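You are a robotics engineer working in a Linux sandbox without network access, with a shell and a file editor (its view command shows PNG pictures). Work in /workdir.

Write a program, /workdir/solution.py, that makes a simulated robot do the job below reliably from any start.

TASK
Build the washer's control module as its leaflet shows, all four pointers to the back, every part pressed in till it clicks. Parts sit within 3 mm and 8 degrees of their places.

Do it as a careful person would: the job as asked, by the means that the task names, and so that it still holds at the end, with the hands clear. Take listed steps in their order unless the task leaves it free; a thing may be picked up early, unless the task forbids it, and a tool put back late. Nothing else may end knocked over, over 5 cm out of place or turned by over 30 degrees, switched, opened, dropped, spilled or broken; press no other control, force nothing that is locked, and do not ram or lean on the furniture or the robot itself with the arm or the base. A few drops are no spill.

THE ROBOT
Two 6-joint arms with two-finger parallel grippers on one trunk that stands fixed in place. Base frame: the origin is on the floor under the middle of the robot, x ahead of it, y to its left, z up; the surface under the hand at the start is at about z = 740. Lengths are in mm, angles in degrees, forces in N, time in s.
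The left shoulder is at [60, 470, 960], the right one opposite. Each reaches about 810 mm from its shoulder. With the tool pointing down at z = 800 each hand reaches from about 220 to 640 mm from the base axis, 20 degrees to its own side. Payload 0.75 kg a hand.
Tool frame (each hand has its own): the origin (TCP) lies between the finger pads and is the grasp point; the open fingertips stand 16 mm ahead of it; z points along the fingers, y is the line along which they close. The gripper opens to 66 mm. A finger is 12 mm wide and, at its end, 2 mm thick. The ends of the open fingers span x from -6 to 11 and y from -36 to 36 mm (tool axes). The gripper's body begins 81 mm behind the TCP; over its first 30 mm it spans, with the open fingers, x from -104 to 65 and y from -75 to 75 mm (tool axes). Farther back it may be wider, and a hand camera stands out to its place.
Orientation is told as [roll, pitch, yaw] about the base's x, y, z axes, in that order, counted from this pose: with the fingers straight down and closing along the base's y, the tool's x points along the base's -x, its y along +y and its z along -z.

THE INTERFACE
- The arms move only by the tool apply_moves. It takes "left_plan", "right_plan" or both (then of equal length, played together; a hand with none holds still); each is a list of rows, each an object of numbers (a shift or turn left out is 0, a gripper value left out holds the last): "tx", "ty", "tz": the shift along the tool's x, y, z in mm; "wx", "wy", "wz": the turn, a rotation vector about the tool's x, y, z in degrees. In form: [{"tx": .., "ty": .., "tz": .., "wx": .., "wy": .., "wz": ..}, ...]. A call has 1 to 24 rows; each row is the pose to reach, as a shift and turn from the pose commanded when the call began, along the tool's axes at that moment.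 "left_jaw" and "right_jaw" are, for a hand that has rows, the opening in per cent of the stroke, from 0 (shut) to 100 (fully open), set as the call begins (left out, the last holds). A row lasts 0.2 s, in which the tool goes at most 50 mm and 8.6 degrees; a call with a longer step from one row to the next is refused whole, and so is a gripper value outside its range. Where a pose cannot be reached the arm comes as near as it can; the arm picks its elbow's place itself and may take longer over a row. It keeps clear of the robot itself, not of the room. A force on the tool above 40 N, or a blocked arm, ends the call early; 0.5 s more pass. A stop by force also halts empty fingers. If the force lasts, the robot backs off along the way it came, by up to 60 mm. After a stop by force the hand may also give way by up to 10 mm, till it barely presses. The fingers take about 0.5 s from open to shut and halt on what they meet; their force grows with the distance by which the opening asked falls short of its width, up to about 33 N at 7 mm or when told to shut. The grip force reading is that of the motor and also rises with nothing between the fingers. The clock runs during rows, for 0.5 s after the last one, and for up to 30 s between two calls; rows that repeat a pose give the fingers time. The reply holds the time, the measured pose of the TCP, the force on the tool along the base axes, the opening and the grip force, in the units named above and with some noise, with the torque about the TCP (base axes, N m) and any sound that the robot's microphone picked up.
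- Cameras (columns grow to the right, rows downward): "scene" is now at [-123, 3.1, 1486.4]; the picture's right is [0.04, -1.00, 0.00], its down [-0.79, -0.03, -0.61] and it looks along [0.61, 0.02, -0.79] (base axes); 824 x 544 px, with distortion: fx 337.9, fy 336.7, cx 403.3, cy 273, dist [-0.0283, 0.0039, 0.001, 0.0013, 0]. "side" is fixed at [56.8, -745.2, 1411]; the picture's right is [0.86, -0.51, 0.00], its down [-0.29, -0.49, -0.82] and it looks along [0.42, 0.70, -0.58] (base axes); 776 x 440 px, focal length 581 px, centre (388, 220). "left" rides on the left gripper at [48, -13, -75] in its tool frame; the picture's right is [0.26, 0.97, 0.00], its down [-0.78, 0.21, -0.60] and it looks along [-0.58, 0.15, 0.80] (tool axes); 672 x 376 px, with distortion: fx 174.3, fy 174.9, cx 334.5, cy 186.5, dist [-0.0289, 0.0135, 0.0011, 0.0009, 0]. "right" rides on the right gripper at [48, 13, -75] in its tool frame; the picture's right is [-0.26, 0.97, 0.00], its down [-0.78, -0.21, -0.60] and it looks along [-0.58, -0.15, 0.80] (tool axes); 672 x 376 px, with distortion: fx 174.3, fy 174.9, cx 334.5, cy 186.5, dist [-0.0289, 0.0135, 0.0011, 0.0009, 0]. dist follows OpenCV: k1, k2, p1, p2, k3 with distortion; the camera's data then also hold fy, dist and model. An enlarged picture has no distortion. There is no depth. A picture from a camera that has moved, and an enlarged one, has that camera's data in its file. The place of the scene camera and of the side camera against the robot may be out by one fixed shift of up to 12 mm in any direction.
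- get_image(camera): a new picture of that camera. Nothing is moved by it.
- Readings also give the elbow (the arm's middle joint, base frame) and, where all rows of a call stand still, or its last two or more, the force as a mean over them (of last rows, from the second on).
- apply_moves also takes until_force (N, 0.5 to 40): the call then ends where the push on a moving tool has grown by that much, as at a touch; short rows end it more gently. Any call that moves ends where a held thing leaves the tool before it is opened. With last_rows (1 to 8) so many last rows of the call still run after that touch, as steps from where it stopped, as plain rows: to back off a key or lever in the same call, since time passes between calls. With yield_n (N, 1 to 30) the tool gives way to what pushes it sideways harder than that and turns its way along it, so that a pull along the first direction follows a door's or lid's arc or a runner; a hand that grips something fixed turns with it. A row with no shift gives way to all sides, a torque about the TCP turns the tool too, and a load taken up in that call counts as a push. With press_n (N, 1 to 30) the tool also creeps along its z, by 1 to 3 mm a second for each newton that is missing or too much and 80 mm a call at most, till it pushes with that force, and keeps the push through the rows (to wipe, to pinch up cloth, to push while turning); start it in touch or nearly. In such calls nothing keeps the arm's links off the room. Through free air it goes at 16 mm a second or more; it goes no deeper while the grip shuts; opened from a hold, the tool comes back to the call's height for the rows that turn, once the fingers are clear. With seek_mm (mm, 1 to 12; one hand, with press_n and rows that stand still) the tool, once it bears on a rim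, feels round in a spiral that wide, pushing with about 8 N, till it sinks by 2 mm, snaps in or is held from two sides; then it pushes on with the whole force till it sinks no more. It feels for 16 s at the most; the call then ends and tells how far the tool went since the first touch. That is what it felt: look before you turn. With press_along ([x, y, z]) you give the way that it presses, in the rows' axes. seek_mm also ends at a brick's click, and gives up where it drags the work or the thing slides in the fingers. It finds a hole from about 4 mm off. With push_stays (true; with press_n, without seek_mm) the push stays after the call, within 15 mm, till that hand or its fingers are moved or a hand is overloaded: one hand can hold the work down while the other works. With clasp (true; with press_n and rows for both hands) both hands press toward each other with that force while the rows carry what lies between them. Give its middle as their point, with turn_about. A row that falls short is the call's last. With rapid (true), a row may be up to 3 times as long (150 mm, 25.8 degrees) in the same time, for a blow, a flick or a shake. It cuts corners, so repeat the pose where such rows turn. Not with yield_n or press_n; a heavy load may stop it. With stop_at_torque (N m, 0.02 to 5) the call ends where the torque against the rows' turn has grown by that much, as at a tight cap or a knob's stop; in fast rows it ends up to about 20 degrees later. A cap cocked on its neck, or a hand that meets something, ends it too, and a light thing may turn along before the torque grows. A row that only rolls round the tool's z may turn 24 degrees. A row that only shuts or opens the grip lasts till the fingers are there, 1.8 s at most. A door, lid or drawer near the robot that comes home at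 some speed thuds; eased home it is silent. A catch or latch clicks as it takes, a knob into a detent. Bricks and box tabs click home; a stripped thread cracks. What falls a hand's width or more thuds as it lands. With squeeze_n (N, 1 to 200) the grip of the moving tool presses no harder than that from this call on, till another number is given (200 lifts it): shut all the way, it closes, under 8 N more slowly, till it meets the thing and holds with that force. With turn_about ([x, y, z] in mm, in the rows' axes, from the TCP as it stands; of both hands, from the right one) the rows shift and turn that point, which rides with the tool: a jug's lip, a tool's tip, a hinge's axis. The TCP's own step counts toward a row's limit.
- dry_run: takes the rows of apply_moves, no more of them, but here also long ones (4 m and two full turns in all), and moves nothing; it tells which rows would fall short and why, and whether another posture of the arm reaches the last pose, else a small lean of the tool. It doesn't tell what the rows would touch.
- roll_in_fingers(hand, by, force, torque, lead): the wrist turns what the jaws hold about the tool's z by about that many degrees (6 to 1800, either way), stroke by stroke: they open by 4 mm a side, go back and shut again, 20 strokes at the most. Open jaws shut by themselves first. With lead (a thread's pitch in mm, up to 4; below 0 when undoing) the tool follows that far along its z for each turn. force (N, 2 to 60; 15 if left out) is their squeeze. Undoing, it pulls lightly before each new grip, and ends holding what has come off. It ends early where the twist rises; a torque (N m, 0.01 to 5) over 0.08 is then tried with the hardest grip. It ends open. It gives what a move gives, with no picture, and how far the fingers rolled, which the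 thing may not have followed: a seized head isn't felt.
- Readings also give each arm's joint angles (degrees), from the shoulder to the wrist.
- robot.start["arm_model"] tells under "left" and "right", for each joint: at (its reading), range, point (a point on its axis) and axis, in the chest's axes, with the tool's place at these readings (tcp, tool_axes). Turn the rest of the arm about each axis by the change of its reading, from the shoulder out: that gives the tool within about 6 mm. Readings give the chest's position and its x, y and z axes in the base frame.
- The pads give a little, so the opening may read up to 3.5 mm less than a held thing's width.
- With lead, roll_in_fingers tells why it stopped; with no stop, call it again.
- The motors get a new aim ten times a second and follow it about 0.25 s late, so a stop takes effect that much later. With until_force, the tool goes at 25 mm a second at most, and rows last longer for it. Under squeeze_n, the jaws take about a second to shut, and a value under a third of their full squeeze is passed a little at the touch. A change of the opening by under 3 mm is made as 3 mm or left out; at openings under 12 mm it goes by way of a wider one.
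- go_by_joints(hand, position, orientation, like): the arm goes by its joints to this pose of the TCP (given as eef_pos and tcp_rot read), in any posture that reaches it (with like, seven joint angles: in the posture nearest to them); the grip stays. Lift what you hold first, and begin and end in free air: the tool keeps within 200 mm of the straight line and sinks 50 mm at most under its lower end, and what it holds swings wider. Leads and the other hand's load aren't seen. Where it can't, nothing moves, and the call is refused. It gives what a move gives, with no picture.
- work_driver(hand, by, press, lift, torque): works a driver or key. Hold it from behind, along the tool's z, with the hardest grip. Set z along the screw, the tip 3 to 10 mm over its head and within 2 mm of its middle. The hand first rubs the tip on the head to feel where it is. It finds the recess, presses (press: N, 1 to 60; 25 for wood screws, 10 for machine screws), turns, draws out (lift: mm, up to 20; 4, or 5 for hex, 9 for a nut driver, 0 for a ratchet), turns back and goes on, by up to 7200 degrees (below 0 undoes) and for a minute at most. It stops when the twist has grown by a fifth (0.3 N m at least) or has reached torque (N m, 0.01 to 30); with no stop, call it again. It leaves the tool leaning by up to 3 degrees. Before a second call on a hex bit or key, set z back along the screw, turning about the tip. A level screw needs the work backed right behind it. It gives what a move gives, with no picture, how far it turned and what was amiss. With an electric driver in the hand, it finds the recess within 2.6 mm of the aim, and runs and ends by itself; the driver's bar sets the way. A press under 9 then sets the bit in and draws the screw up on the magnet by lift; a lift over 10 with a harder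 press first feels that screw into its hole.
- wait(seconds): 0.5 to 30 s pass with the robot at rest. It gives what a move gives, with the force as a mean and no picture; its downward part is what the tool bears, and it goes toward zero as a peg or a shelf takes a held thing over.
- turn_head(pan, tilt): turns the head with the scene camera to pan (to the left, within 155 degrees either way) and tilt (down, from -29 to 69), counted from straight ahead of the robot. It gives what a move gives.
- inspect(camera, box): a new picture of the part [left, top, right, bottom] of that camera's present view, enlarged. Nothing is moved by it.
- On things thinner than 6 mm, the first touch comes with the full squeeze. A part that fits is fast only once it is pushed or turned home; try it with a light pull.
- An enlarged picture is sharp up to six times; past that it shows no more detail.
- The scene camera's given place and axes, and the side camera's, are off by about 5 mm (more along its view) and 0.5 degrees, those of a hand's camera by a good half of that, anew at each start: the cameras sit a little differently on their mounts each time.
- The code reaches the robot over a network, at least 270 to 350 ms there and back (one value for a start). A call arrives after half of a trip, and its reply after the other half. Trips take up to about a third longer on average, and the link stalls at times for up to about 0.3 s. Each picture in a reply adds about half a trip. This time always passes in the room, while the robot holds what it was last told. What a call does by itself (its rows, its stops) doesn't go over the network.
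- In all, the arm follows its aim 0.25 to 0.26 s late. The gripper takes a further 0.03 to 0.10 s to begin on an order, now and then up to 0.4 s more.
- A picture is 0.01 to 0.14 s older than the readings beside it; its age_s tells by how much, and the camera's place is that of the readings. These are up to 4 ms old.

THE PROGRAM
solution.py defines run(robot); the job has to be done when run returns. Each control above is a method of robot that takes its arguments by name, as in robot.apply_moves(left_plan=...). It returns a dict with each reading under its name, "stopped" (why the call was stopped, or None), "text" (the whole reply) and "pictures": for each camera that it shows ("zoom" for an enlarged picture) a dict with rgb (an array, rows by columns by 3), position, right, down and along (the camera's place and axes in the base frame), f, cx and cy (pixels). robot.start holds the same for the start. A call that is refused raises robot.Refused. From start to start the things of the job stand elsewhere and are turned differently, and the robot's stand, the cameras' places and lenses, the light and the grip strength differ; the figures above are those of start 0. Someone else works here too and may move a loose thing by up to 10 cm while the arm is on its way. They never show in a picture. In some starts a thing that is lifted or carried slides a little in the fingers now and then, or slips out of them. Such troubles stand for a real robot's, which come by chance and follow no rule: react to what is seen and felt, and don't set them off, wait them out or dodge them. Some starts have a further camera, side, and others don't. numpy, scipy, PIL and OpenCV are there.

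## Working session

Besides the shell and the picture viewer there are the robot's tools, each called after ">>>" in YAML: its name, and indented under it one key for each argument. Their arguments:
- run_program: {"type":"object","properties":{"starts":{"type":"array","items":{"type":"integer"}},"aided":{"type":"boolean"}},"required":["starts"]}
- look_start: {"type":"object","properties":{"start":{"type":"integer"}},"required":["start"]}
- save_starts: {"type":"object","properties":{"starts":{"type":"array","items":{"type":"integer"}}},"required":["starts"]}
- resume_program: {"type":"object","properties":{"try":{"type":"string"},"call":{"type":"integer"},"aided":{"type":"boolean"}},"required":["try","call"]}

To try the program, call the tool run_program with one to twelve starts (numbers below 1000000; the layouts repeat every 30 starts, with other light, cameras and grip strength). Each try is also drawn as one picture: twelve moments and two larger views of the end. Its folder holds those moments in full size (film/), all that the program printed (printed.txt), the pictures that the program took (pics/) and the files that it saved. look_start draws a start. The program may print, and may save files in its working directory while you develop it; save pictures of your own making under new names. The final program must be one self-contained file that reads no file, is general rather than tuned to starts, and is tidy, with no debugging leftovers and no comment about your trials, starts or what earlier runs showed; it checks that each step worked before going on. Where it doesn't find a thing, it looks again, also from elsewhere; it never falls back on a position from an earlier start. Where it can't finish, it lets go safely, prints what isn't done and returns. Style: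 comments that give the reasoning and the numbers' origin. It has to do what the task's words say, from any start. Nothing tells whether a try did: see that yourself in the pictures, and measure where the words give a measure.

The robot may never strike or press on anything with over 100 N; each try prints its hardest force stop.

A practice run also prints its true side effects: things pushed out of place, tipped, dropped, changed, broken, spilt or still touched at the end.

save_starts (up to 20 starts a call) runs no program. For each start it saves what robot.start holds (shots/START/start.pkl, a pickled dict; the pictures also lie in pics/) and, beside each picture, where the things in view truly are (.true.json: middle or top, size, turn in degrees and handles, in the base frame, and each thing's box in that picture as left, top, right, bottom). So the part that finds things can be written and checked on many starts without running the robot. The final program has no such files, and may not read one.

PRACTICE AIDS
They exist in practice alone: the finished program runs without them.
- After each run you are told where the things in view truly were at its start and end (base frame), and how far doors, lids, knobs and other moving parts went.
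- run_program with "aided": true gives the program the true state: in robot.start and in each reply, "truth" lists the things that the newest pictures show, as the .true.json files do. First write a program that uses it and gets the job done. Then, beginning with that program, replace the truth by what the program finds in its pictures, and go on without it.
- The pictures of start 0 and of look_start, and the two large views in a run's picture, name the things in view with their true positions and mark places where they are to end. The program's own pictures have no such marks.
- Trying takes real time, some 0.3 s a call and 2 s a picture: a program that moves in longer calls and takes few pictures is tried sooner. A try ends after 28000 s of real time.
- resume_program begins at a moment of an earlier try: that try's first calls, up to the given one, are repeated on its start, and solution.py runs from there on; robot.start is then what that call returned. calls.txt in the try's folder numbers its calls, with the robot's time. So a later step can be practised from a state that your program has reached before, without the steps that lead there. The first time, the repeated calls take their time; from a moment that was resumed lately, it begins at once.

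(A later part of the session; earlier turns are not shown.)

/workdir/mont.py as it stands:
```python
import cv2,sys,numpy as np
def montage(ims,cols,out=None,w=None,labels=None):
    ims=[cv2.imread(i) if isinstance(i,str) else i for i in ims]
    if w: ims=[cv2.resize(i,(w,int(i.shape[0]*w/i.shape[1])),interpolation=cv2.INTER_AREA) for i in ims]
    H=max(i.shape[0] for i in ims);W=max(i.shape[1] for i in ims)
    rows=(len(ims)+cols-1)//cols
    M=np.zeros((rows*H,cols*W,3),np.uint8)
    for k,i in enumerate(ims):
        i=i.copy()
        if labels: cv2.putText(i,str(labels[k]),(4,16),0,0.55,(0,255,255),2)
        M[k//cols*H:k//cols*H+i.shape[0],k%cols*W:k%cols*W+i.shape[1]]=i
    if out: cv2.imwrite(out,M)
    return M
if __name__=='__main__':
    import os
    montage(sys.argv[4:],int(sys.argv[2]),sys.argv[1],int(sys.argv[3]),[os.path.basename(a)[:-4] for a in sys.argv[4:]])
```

View /workdir/tmp/o.png

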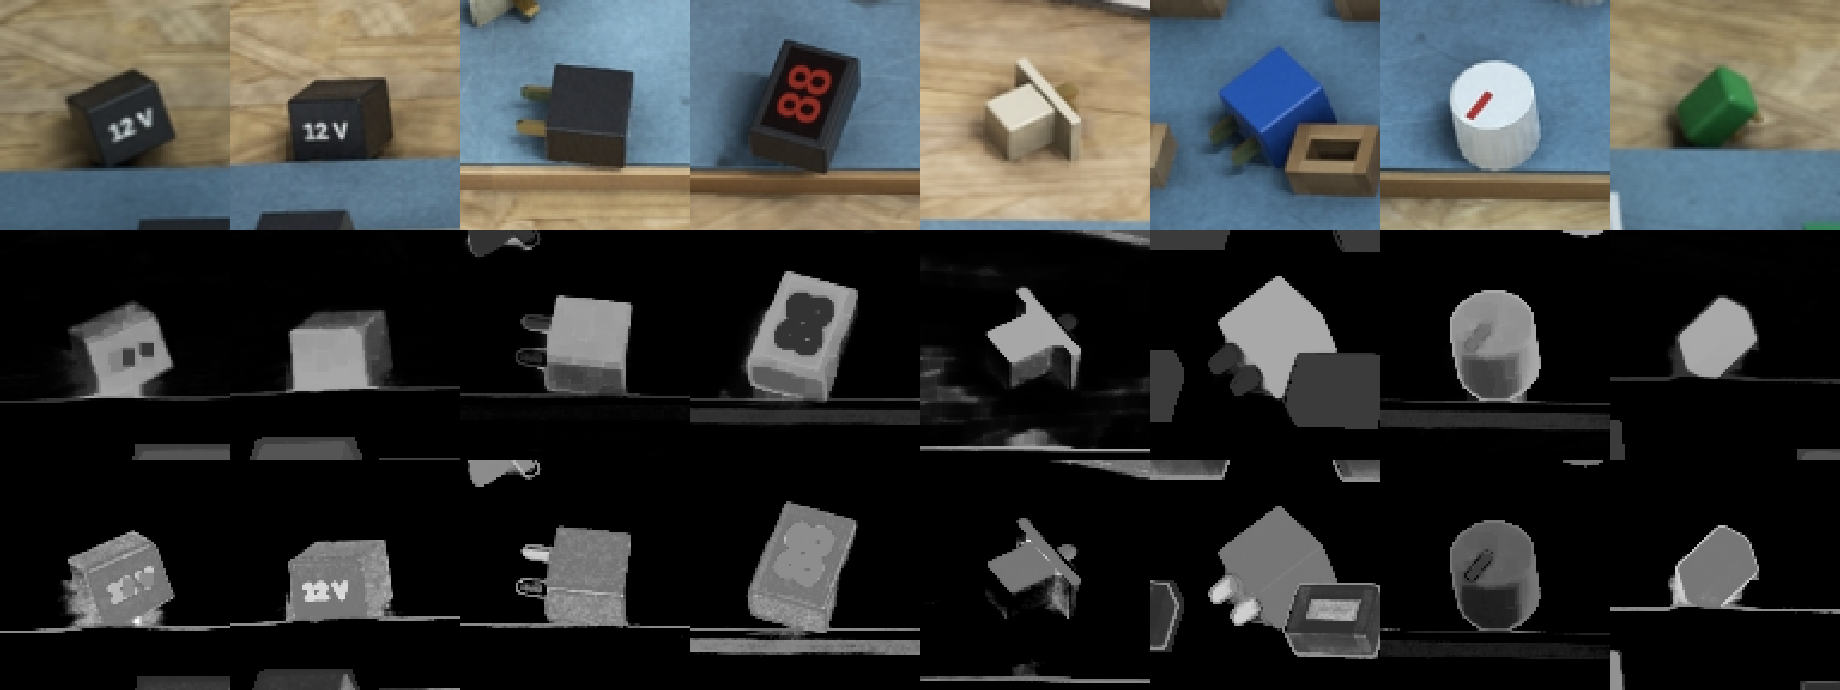

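```bash
cd /workdir && ls && wc -l src/*.py && cat mk.sh core.py xdev.py x_setup.py
```

```text
__pycache__
all.txt
ba.py
ba2.py
cal.py
cal2.py
cal3.py
core.py
dev.py
exp.py
fr.py
grip.py
jid.py
jid2.py
jid3.py
lst.py
meas.py
mk.sh
mont.py
nest.py
nest2.py
pics
runs
shots
solution.py
src
start0
tmp
truth.py
v.py
x_setup.py
xdev.py
   82 src/a_geo.py
   97 src/b_shape.py
  214 src/c_models.py
  281 src/d_view.py
  277 src/e_arm.py
  186 src/f_bench.py
  349 src/g_parts.py
 1486 total
#!/bin/bash
# experiment build: all src pieces + dev helpers + given experiment file
cat src/[a-y]_*.py xdev.py "$@" > solution.py; python -m py_compile solution.py
import glob,os,pickle
_here=os.path.dirname(os.path.abspath(__file__))
for _f in sorted(glob.glob(_here+'/src/[a-y]_*.py')):
    exec(compile(open(_f).read(),_f,'exec'))
np.set_printoptions(precision=2,suppress=True,linewidth=160)
from mont import montage
def load(f):
    p=pickle.load(open(f+'.pkl','rb')); p['rgb']=cv2.imread(f+'.png')[...,::-1].copy(); v=View(p); v.meta=p; v.name=os.path.basename(f); return v
def loadv(f):
    f=f[:-3] if f.endswith('.vw') else f
    v=View.__new__(View); vars(v).update(pickle.load(open(f+'.vw','rb'))); v.rgb=cv2.imread(f+'.png')[...,::-1].copy()
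    v.image=cv2.GaussianBlur(v.rgb.astype(np.float32),(0,0),0.8); v.name=os.path.basename(f)
    v.white=getattr(v,'white',np.full(3,200.))
    v.covers=[(fingers_shape(v.opening),v.tool,1.5)] if hasattr(v,'opening') else []
    return v
import pickle, time
np.set_printoptions(precision=2,suppress=True,linewidth=200)
def save(view,name,**extra):
    cv2.imwrite(name+'.png',view.rgb[...,::-1])
    pickle.dump(dict({k:v for k,v in vars(view).items() if k not in('rgb','image','covers')},**extra),open(name+'.vw','wb'))
def setup(robot,cal=True):
    arms=[Arm(robot,n) for n in('left','right')]
    for a in arms: a.jump(park_pose(a))
    robot.turn_head(pan=0,tilt=50)
    pic=robot.get_image(camera='scene')['pictures']['scene']
    tray=find_mat(View(pic))
    view=mosaic(robot,pic,apply(tray,rectangle(-55,0,0,480,900)))
    stage=Shape().add(TRAY,np.eye(4)).add(HOUSING,STAND_PLACES['housing'])
    for n in BOARDS: stage.add(BOARDS[n],STAND_PLACES[n])
    tray,share,_=search(view,stage,tray,60,[8,8,8,.7,.7,2],turns=(-1,0,1),depths=(-12,0,12)); print('tray',motion_of(tray),share)
    level=shift(*tray[:2,3],TABLE_HEIGHT+MAT_HEIGHT)@spin(heading(tray[:3,0])); view.T=level@inverse(tray)@view.T; tray=level
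    save(view,'scene',tray=tray)
    for a in arms if cal else ():
        print(calibrate(a,tray,stage),a.offsets,motion_of(a.mount))
        a.travel(park_pose(a),tray[2,3]+85)
    return arms,tray,view
```

```bash
cd /workdir && cat src/a_geo.py src/b_shape.py src/c_models.py
```

```text
import collections
import itertools

import cv2
import numpy as np
from scipy.optimize import least_squares
from scipy.spatial import ConvexHull
from scipy.spatial.transform import Rotation

# ---------------------------------------------------------------------------------------------
# Poses. All are 4 x 4 matrices, in mm; angles are in degrees unless a name says otherwise.
# ---------------------------------------------------------------------------------------------

EX, EY, EZ = np.eye(3)
TOOL_DOWN = np.diag([-1.0, 1.0, -1.0])  # the tool's axes at roll, pitch and yaw 0


def unit(v):
    v = np.asarray(v, float)
    return v / np.maximum(np.linalg.norm(v, axis=-1, keepdims=True), 1e-12)


def rot(vector):
    """The rotation matrix of a rotation vector."""
    return cv2.Rodrigues(np.radians(np.asarray(vector, float)))[0]


def turn_of(matrix):
    """The rotation vector of a rotation matrix or pose."""
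    return np.degrees(Rotation.from_matrix(matrix[:3, :3]).as_rotvec())


def pose(rotation=None, place=(0, 0, 0)):
    T = np.eye(4)
    if rotation is not None:
        T[:3, :3] = rotation
    T[:3, 3] = place
    return T


def shift(x, y=0.0, z=0.0):
    return pose(None, x if np.ndim(x) else (x, y, z))


def spin(angle):
    return pose(rot(EZ * angle))


def inverse(T):
    return pose(T[:3, :3].T, -T[:3, :3].T @ T[:3, 3])


def apply(T, points):
    return np.asarray(points, float) @ T[:3, :3].T + T[:3, 3]


def nudge(six):
    """The pose of a small motion: three shifts, then a rotation vector."""
    return pose(rot(six[3:]), six[:3])


def motion_of(T):
    return np.r_[T[:3, 3], turn_of(T)]


def angle_between(a, b):
    return np.degrees(np.arccos(np.clip(unit(a) @ unit(b), -1, 1)))


def heading(v):
    return np.degrees(np.arctan2(v[1], v[0]))


def wrap(angle):
    return (angle + 180.0) % 360.0 - 180.0


def distance(A, B):
    """How far apart two poses are: mm and degrees."""
    return np.linalg.norm(A[:3, 3] - B[:3, 3]), np.linalg.norm(turn_of(inverse(A) @ B))


# ---------------------------------------------------------------------------------------------
# Shapes: sets of convex solids, with the edges that show in a picture.
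# ---------------------------------------------------------------------------------------------

class Shape:
    """Solids hide edges and keep the hand out; edges are what is fitted to pictures."""

    def __init__(self):
        self.solids = []  # (corners, planes, colour)
        self.rows = []    # per edge: both ends, both faces' normals, rounding, smooth, weight
        self._edges = None

    def line(self, a, b, first, second=None, radius=0.0, smooth=False, weight=1.0):
        second = first if second is None else second
        self.rows.append(np.r_[a, b, first, second, radius, smooth, weight])

    def outline(self, points, first=EZ, weight=1.0):
        """A closed line that is drawn on, or cut into, a face."""
        for a, b in zip(points, np.roll(points, -1, 0)):
            self.line(a, b, first, weight=weight)

    def solid(self, corners, colour):
        planes = np.unique(np.round(ConvexHull(corners).equations, 4), axis=0)
        self.solids.append((np.asarray(corners, float), planes, colour))

    def box(self, x, y, low, high, length, width, colour, radius=0.0, weight=1.0):
        """A box around (x, y). A rounded one is an inner box with the radius laid around it."""
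        middle = np.array([x, y, (low + high) / 2])
        half = np.array([length, width, high - low]) / 2
        signs = np.array(list(itertools.product((-1, 1), repeat=3)))
        self.solid(middle + signs * half, colour)
        axes = np.eye(3)
        for k in range(3 if weight else 0):
            along, one, other = axes[k], axes[k - 1], axes[k - 2]
            for a, b in itertools.product((-1, 1), repeat=2):
                centre = middle + (a * one + b * other) * (half - radius)
                reach = along * (half - radius)
                self.line(centre - reach, centre + reach, a * one, b * other, radius, False, weight)

    def cone(self, x, y, low, high, foot, top, colour, sides=20, rims=(1.0, 1.0), weight=1.0):
        """An upright cylinder or cone; rims are the weights of its lower and upper circle."""
        angles = np.arange(sides) * 2 * np.pi / sides
        ring = np.c_[np.cos(angles), np.sin(angles), np.zeros(sides)]
        below, above = ring * foot + (x, y, low), ring * top + (x, y, high)
        self.solid(np.r_[below, above], colour)
        faces = unit(unit(ring + np.roll(ring, -1, 0)) * (high - low) + EZ * (foot - top))
        for k in range(sides):
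            self.line(below[k - 1], below[k], faces[k - 1], -EZ, weight=weight * rims[0])
            self.line(above[k - 1], above[k], faces[k - 1], EZ, weight=weight * rims[1])
            self.line(below[k], above[k], faces[k - 1], faces[k], smooth=True, weight=weight)

    def add(self, other, T, weight=1.0):
        R = T[:3, :3]
        for corners, planes, colour in other.solids:
            normals = planes[:, :3] @ R.T
            self.solids.append((apply(T, corners),
                                np.c_[normals, planes[:, 3] - normals @ T[:3, 3]], colour))
        if weight and other.rows:
            e = other.edges
            self.rows += list(np.c_[apply(T, e[:, 0:3]), apply(T, e[:, 3:6]), e[:, 6:9] @ R.T,
                                    e[:, 9:12] @ R.T, e[:, 12:14], e[:, 14] * weight])
        return self

    @property
    def edges(self):
        if self._edges is None or len(self._edges) != len(self.rows):
            self._edges = np.array(self.rows).reshape(-1, 15)
        return self._edges

    @property
    def corners(self):
        return np.vstack([solid[0] for solid in self.solids])

    def hides(self, points, eye, margin=-0.12):
        """Which points a solid hides from the eye; a margin grows or shrinks the solids."""
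        hidden = np.zeros(len(points), bool)
        rays = eye - points
        for _, planes, _ in self.solids:
            outside = points @ planes[:, :3].T + planes[:, 3] - margin
            rate = rays @ planes[:, :3].T
            cross = -outside / np.where(np.abs(rate) < 1e-9, 1e-9, rate)
            enter = np.where(rate < 0, cross, 0).max(1).clip(0)
            leave = np.where(rate >= 0, cross, 1).min(1).clip(None, 1)
            hidden |= enter < leave
        return hidden


def rectangle(x, y, z, length, width):
    return np.array([(x + a * length / 2, y + b * width / 2, z)
                     for a, b in ((-1, -1), (1, -1), (1, 1), (-1, 1))])


def circle(x, y, z, radius, sides=12):
    angles = np.arange(sides) * 2 * np.pi / sides
    return np.c_[x + radius * np.cos(angles), y + radius * np.sin(angles), np.full(sides, z)]


# ---------------------------------------------------------------------------------------------
# The things of the job. Their sizes were measured in close pictures; where they are is found anew
# in each run. Every thing has X to the back, Y to the left and Z up when it is built in.
# ---------------------------------------------------------------------------------------------

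class Kind:
    """A kind of loose part. Its origin is the middle of the face that comes to rest on its seat."""

    def __init__(self, name, colour, size, pins=0.0, pitch=0.0, blade=4.5, radius=0.8):
        self.name, self.colour, self.pins, self.pitch = name, colour, pins, pitch
        self.size, self.height = np.array(size, float), float(size[2])  # of what the fingers take
        self.foot = 0.0  # the fingers stay above this
        self.round = not pins
        self.shape = shape = Shape()
        if self.round:
            r = size[0] / 2
            shape.cone(0, 0, 0, self.height - 1.2, r, r - 0.2, colour, 32, (0.3, 0.5))
            shape.cone(0, 0, self.height - 1.2, self.height, r - 0.2, r - 1.3, colour, 32, (0, 1))
            self.pointer = (0.06 * r + 0.1, 0.89 * r)
            shape.box(np.mean(self.pointer), 0, self.height, self.height + 0.3,
                      np.ptp(self.pointer), 2.2, "red")
            shape.cone(0, 0, -0.1, 0, 3.5, 3.5, "black", 8, weight=0)  # the hole for the shaft
        elif name == "clip":
            self.foot = 3.0
            shape.box(0, 0, 0, self.foot, 26, 14, colour, 0.6)
            shape.box(0, 0, self.foot - 1, self.height, size[0], size[1], colour, 0.6)
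        else:
            shape.box(0, 0, 0, self.height, size[0], size[1], colour, radius)
        if name == "display":  # its digits tell which face is the top
            shape.box(0, 0, self.height, self.height + 0.1, 9, 14, "red", weight=0)
        for y in (-pitch / 2, pitch / 2) if pins else ():
            tip = rectangle(0, y, -pins, blade / 2, 0.5)
            shape.box(0, y, 2 - pins, 0, blade, 1.2, "brass", weight=0.5)
            shape.solid(np.r_[rectangle(0, y, 2 - pins, blade, 1.2), tip], "brass")
            shape.outline(tip, -EZ, 0.5)
        self.middle = np.array([0, 0, self.height / 2])
        self.colours = list(dict.fromkeys(solid[2] for solid in shape.solids))  # the body's first
        edges = shape.edges[shape.edges[:, 13] == 0]
        self.probes = np.unique(np.round(np.vstack(  # points all over it, about 3 mm apart
            [np.linspace(e[0:3], e[3:6], int(np.linalg.norm(e[3:6] - e[0:3]) / 3) + 2)
             + e[12] * (e[6:9] + e[9:12]) * 0.8 for e in edges]), 1), axis=0)
        self.area = ConvexHull(shape.corners[shape.corners[:, 2] >= 0]).area / 4  # mean silhouette
        # How it can rest on a flat top: the axis of its own that then points up. A clip leans 4
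        # degrees on its plate's edge. Poses that differ by half a turn about Z look alike.
        ups = [EZ, -EZ, EX] if self.round else [EX, EY, -EZ, EZ][:4 if name == "display" else 3]
        if name == "clip":
            ups = [unit((0, 1, -0.085)), unit((1, 0, -0.48)), -EZ]
        self.rests = [pose(Rotation.align_vectors([EZ], [up])[0].as_matrix()) for up in ups]

    def resting(self, rest, yaw, x, y, level):
        """Its pose with its middle over (x, y) when it rests on a level."""
        T = spin(yaw) @ self.rests[rest] @ shift(-self.middle)
        return shift(x, y, level - apply(T, self.shape.corners)[:, 2].min()) @ T


KINDS = {kind.name: kind for kind in (
    Kind("clip", "cream", (12, 11, 17), 7, 7),
    Kind("black relay", "black", (16, 20, 20), 8, 10, 5.5),
    Kind("blue relay", "blue", (16, 20, 20), 8, 10, 5.5),
    Kind("jumper", "red", (12, 15, 15), 7, 7),
    Kind("fuse", "orange", (10, 15, 17), 7, 7),
    Kind("display", "black", (20, 28, 13), 8, 12, 5.5),
    Kind("green key", "green", (13, 18, 11), 7, 7, radius=1.8),
    Kind("yellow key", "yellow", (13, 18, 11), 7, 7, radius=1.8),
    Kind("blue key", "blue", (13, 18, 11), 7, 7, radius=1.8),
    Kind("dial", "white", (38, 38, 18.5)),
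    Kind("knob", "white", (21, 21, 18.5)))}

BOARD_THICKNESS = 1.7
RIB_TOP = 14.0  # the housing's origin is on the mat, a board's in the middle of its upper face
BOARD_PLACES = {"main board": shift(37, 0, RIB_TOP + BOARD_THICKNESS),
                "knob board": shift(-37, 0, RIB_TOP + BOARD_THICKNESS)}

# The leaflet's steps 3 to 7: the part, what carries its socket, and its seat on that.
STEPS = (
    (("clip", "housing", (0, 62, 16.1)), ("clip", "housing", (0, -62, 16.1))),
    (("blue relay", "main board", (6, 30, 10.5)), ("blue relay", "main board", (6, -30, 10.5)),
     ("black relay", "main board", (6, 58, 10.5)), ("black relay", "main board", (6, -58, 10.5))),
    (("jumper", "main board", (-14, 78, 10.5)), ("fuse", "main board", (14, -78, 10.5))),
    (("green key", "knob board", (-14, -16, 9.5)), ("yellow key", "knob board", (-14, -44, 9.5)),
     ("blue key", "knob board", (-14, -72, 9.5)), ("display", "knob board", (2, 16, 10.5))),
    (("knob", "knob board", (13, -44, 6)), ("knob", "knob board", (13, -16, 6)),
     ("knob", "knob board", (13, -72, 6)), ("dial", "knob board", (2, 56, 6))))
SOCKET_WIDTHS = {"relay": 20, "display": 21, "key": 14.1, "jumper": 15, "fuse": 15, "clip": 15}


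def add_sockets(shape, carrier, floor):
    for name, on, (x, y, top) in itertools.chain(*STEPS):
        kind = KINDS[name]
        if on == carrier and kind.round:
            shape.box(x, y, 0, 6, 13, 13, "grey", 0.3)
            shape.cone(x, y, 6, 19.1, 3, 3, "grey", 12, (0.5, 0.5))
            shape.cone(x, y, 19.1, 20.3, 3, 1.9, "grey", 12, (0, 1))
        elif on == carrier:
            width = SOCKET_WIDTHS[name.split()[-1]]
            shape.box(x, y, floor, top, width, width, "white" if name == "clip" else kind.colour)
            for side in (-0.5, 0.5):
                shape.outline(rectangle(x, y + side * kind.pitch, top, width * 0.12 + 4.7, 1.7),
                              weight=0.4)


def housing_shape():
    shape, length, width, floor, rim, wall = Shape(), 144.2, 196.2, 6.2, 11.1, 3.1
    shape.box(0, 0, 0, floor, length - 1, width - 1, "white", weight=0)
    for side in (-1, 1):
        shape.box(side * (length - wall) / 2, 0, 0, rim, wall, width, "white", weight=0)
        shape.box(0, side * (width - wall) / 2, 0, rim, length, wall, "white", weight=0)
        shape.box(side * 37, 92, floor, rim + 0.05, 32, 5.9, "cream" if side > 0 else "green")
        for y in (-62, 0, 62):
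            shape.box(side * 37, y, floor, RIB_TOP, 48, 6, "white")
    for z, inset, face, weight in ((rim, 0, EZ, 1), (3.4, 0, -EZ, 0.3),
                                   (rim, 2 * wall, EZ, 1), (floor, 2 * wall, -EZ, 0.5)):
        ring = rectangle(0, 0, z, length - inset, width - inset)
        for k, outward in enumerate((-EY, EX, EY, -EX)):
            shape.line(ring[k], ring[(k + 1) % 4], -outward if inset else outward, face,
                       weight=weight)
    for x, y in ((54, 80), (20, -80), (-54, 80), (-38, -84)):  # the posts for the boards' holes
        shape.cone(x, y, floor, RIB_TOP, 4.5, 4.5, "white", 16, (0.3, 1))
        shape.cone(x, y, RIB_TOP, 19.8, 2.25, 2.25, "white", 10, (0, 0))
        shape.cone(x, y, 19.8, 22.6, 2.25, 0.3, "white", 10, (0, 0))
    add_sockets(shape, "housing", floor)
    return shape


def board_shape(name):
    shape, main = Shape(), name == "main board"
    shape.box(0, 0, -BOARD_THICKNESS, 0, 54, 176, "cream" if main else "green")
    for x, y in ((17, 80), (-17, -80)) if main else ((-17, 80), (-1, -84)):
        shape.outline(circle(x, y, 0, 2.6))
    add_sockets(shape, name, 0)
    if main:  # the transformer with its coil, and two capacitors
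        shape.box(0, 0, 0, 22, 26, 22, "black", 0.4)
        shape.box(0, 0, 2.7, 19, 30.4, 12.3, "yellow", 1.5)
        for y in (-40, 40):
            shape.cone(-20.8, y, 0, 9.8, 4, 4, "blue", 12)
    return shape


# The tray's origin is on its mat, in the middle between the rails, where the housing lies.
MAT_BACK, MAT_FRONT, MAT_SIDE, MAT_HEIGHT = 99.0, -217.0, 356.0, 11.0
NESTS = [(-58.8, y) for y in (315, 260, 205, 150)] \
    + [(-114.0, side * y) for side in (1, -1) for y in (315, 260, 205, 150)]
NEST_TOP = 9.7
STAND_PLACES = {"main board": shift(36, 230, 10 + BOARD_THICKNESS),
                "knob board": shift(36, -230, 10 + BOARD_THICKNESS), "housing": shift(0.9)}


def nest_shape(length, width, top):
    shape = Shape()
    shape.box(0, 0, 0, top, length, width, "wood")
    shape.outline(rectangle(0, 0, top, length - 8.2, width - 8.2))
    return shape


def tray_shape():
    shape, x, length = Shape(), (MAT_BACK + MAT_FRONT) / 2, MAT_BACK - MAT_FRONT
    shape.box(x, 0, -MAT_HEIGHT, 0, length + 4, 2 * MAT_SIDE + 4, "mat", weight=0)
    shape.outline(rectangle(x, 0, 0, length + 0.3, 2 * MAT_SIDE - 0.6))
    shape.box(-206, 286, 0, 0.1, 14.5, 120.5, "cream", weight=0)  # the label
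    for side in (-1, 1):
        shape.box(x, side * 364.1, -5, 19.8, length + 3, 12.8, "wood", 1.0)
        for y in (175, 285):
            shape.box(36, side * y, 0, 10, 60, 7.8, "wood")
    for x, y in NESTS:  # they differ by a millimetre or two, so their edges count for less
        shape.add(nest_shape(14.2, 20, 9.3), shift(x, y), 0.3)
    return shape


HOUSING, TRAY = housing_shape(), tray_shape()
BOARDS = {name: board_shape(name) for name in BOARD_PLACES}

TIP = np.array([3.0, 0.0, 15.5])  # the middle between the fingers' ends, in the tool's axes
TIP_WIDTH = 10.0


def finger_section(back, opening):
    """The corners of the finger on the +y side, so far back from its end."""
    x = (TIP[0] - TIP_WIDTH / 2 - 0.458 * back, TIP[0] + TIP_WIDTH / 2 + 0.25 * back)
    y = (opening / 2 + 0.08 * back, opening / 2 + 1.3 + 0.49 * back)
    return np.array([(x[i], y[j], TIP[2] - back) for i, j in ((0, 0), (1, 0), (1, 1), (0, 1))])


def fingers_shape(opening):
    shape = Shape()
    near, far, root = (finger_section(back, opening) for back in (0, 60, 0))
    root = far * (1, 1, 0) + (0, 0, -80)
    for side in (-1, 1):
        for a, b in ((near, far), (far, root)):
            shape.solid(np.r_[a, b] * (1, side, 1), "black")
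    return shape


# The boxes of the gripper's body: the fingers' rail, the hand camera, the block opposite to it.
HAND_BOXES = (((-38, -77, -102), (30, 77, -78)), ((44, -26, -91), (62, 26, -73)),
              ((-120, -24, -142), (-70, 24, -98)))


def hand_points(opening):
    """Points on the fingers and the gripper's body, closest together near the fingertips."""
    points = []
    for back in (0, 1.5, 3, 5, 7, 9, 11.5, 14, 17, 20, 24, 28, 33, 39, 46, 53, 60):
        section = finger_section(back, opening)
        for a, b in zip(section, np.roll(section, -1, 0)):
            count = int(np.linalg.norm(b - a) / (2.5 + 0.1 * back)) + 1
            points.append(a + np.arange(count)[:, None] / count * (b - a))
    points = np.vstack(points)
    points = [points, points * (1, -1, 1)]
    for low, high in HAND_BOXES:
        xs, ys = (np.linspace(low[k], high[k], int((high[k] - low[k]) / 14) + 2) for k in (0, 1))
        points.append([(x, y, high[2]) for x in xs[[0, -1]] for y in ys])
        points.append([(x, y, z) for x in xs for y in ys[[0, -1]] for z in (low[2], high[2])])
    return np.vstack(points)
```

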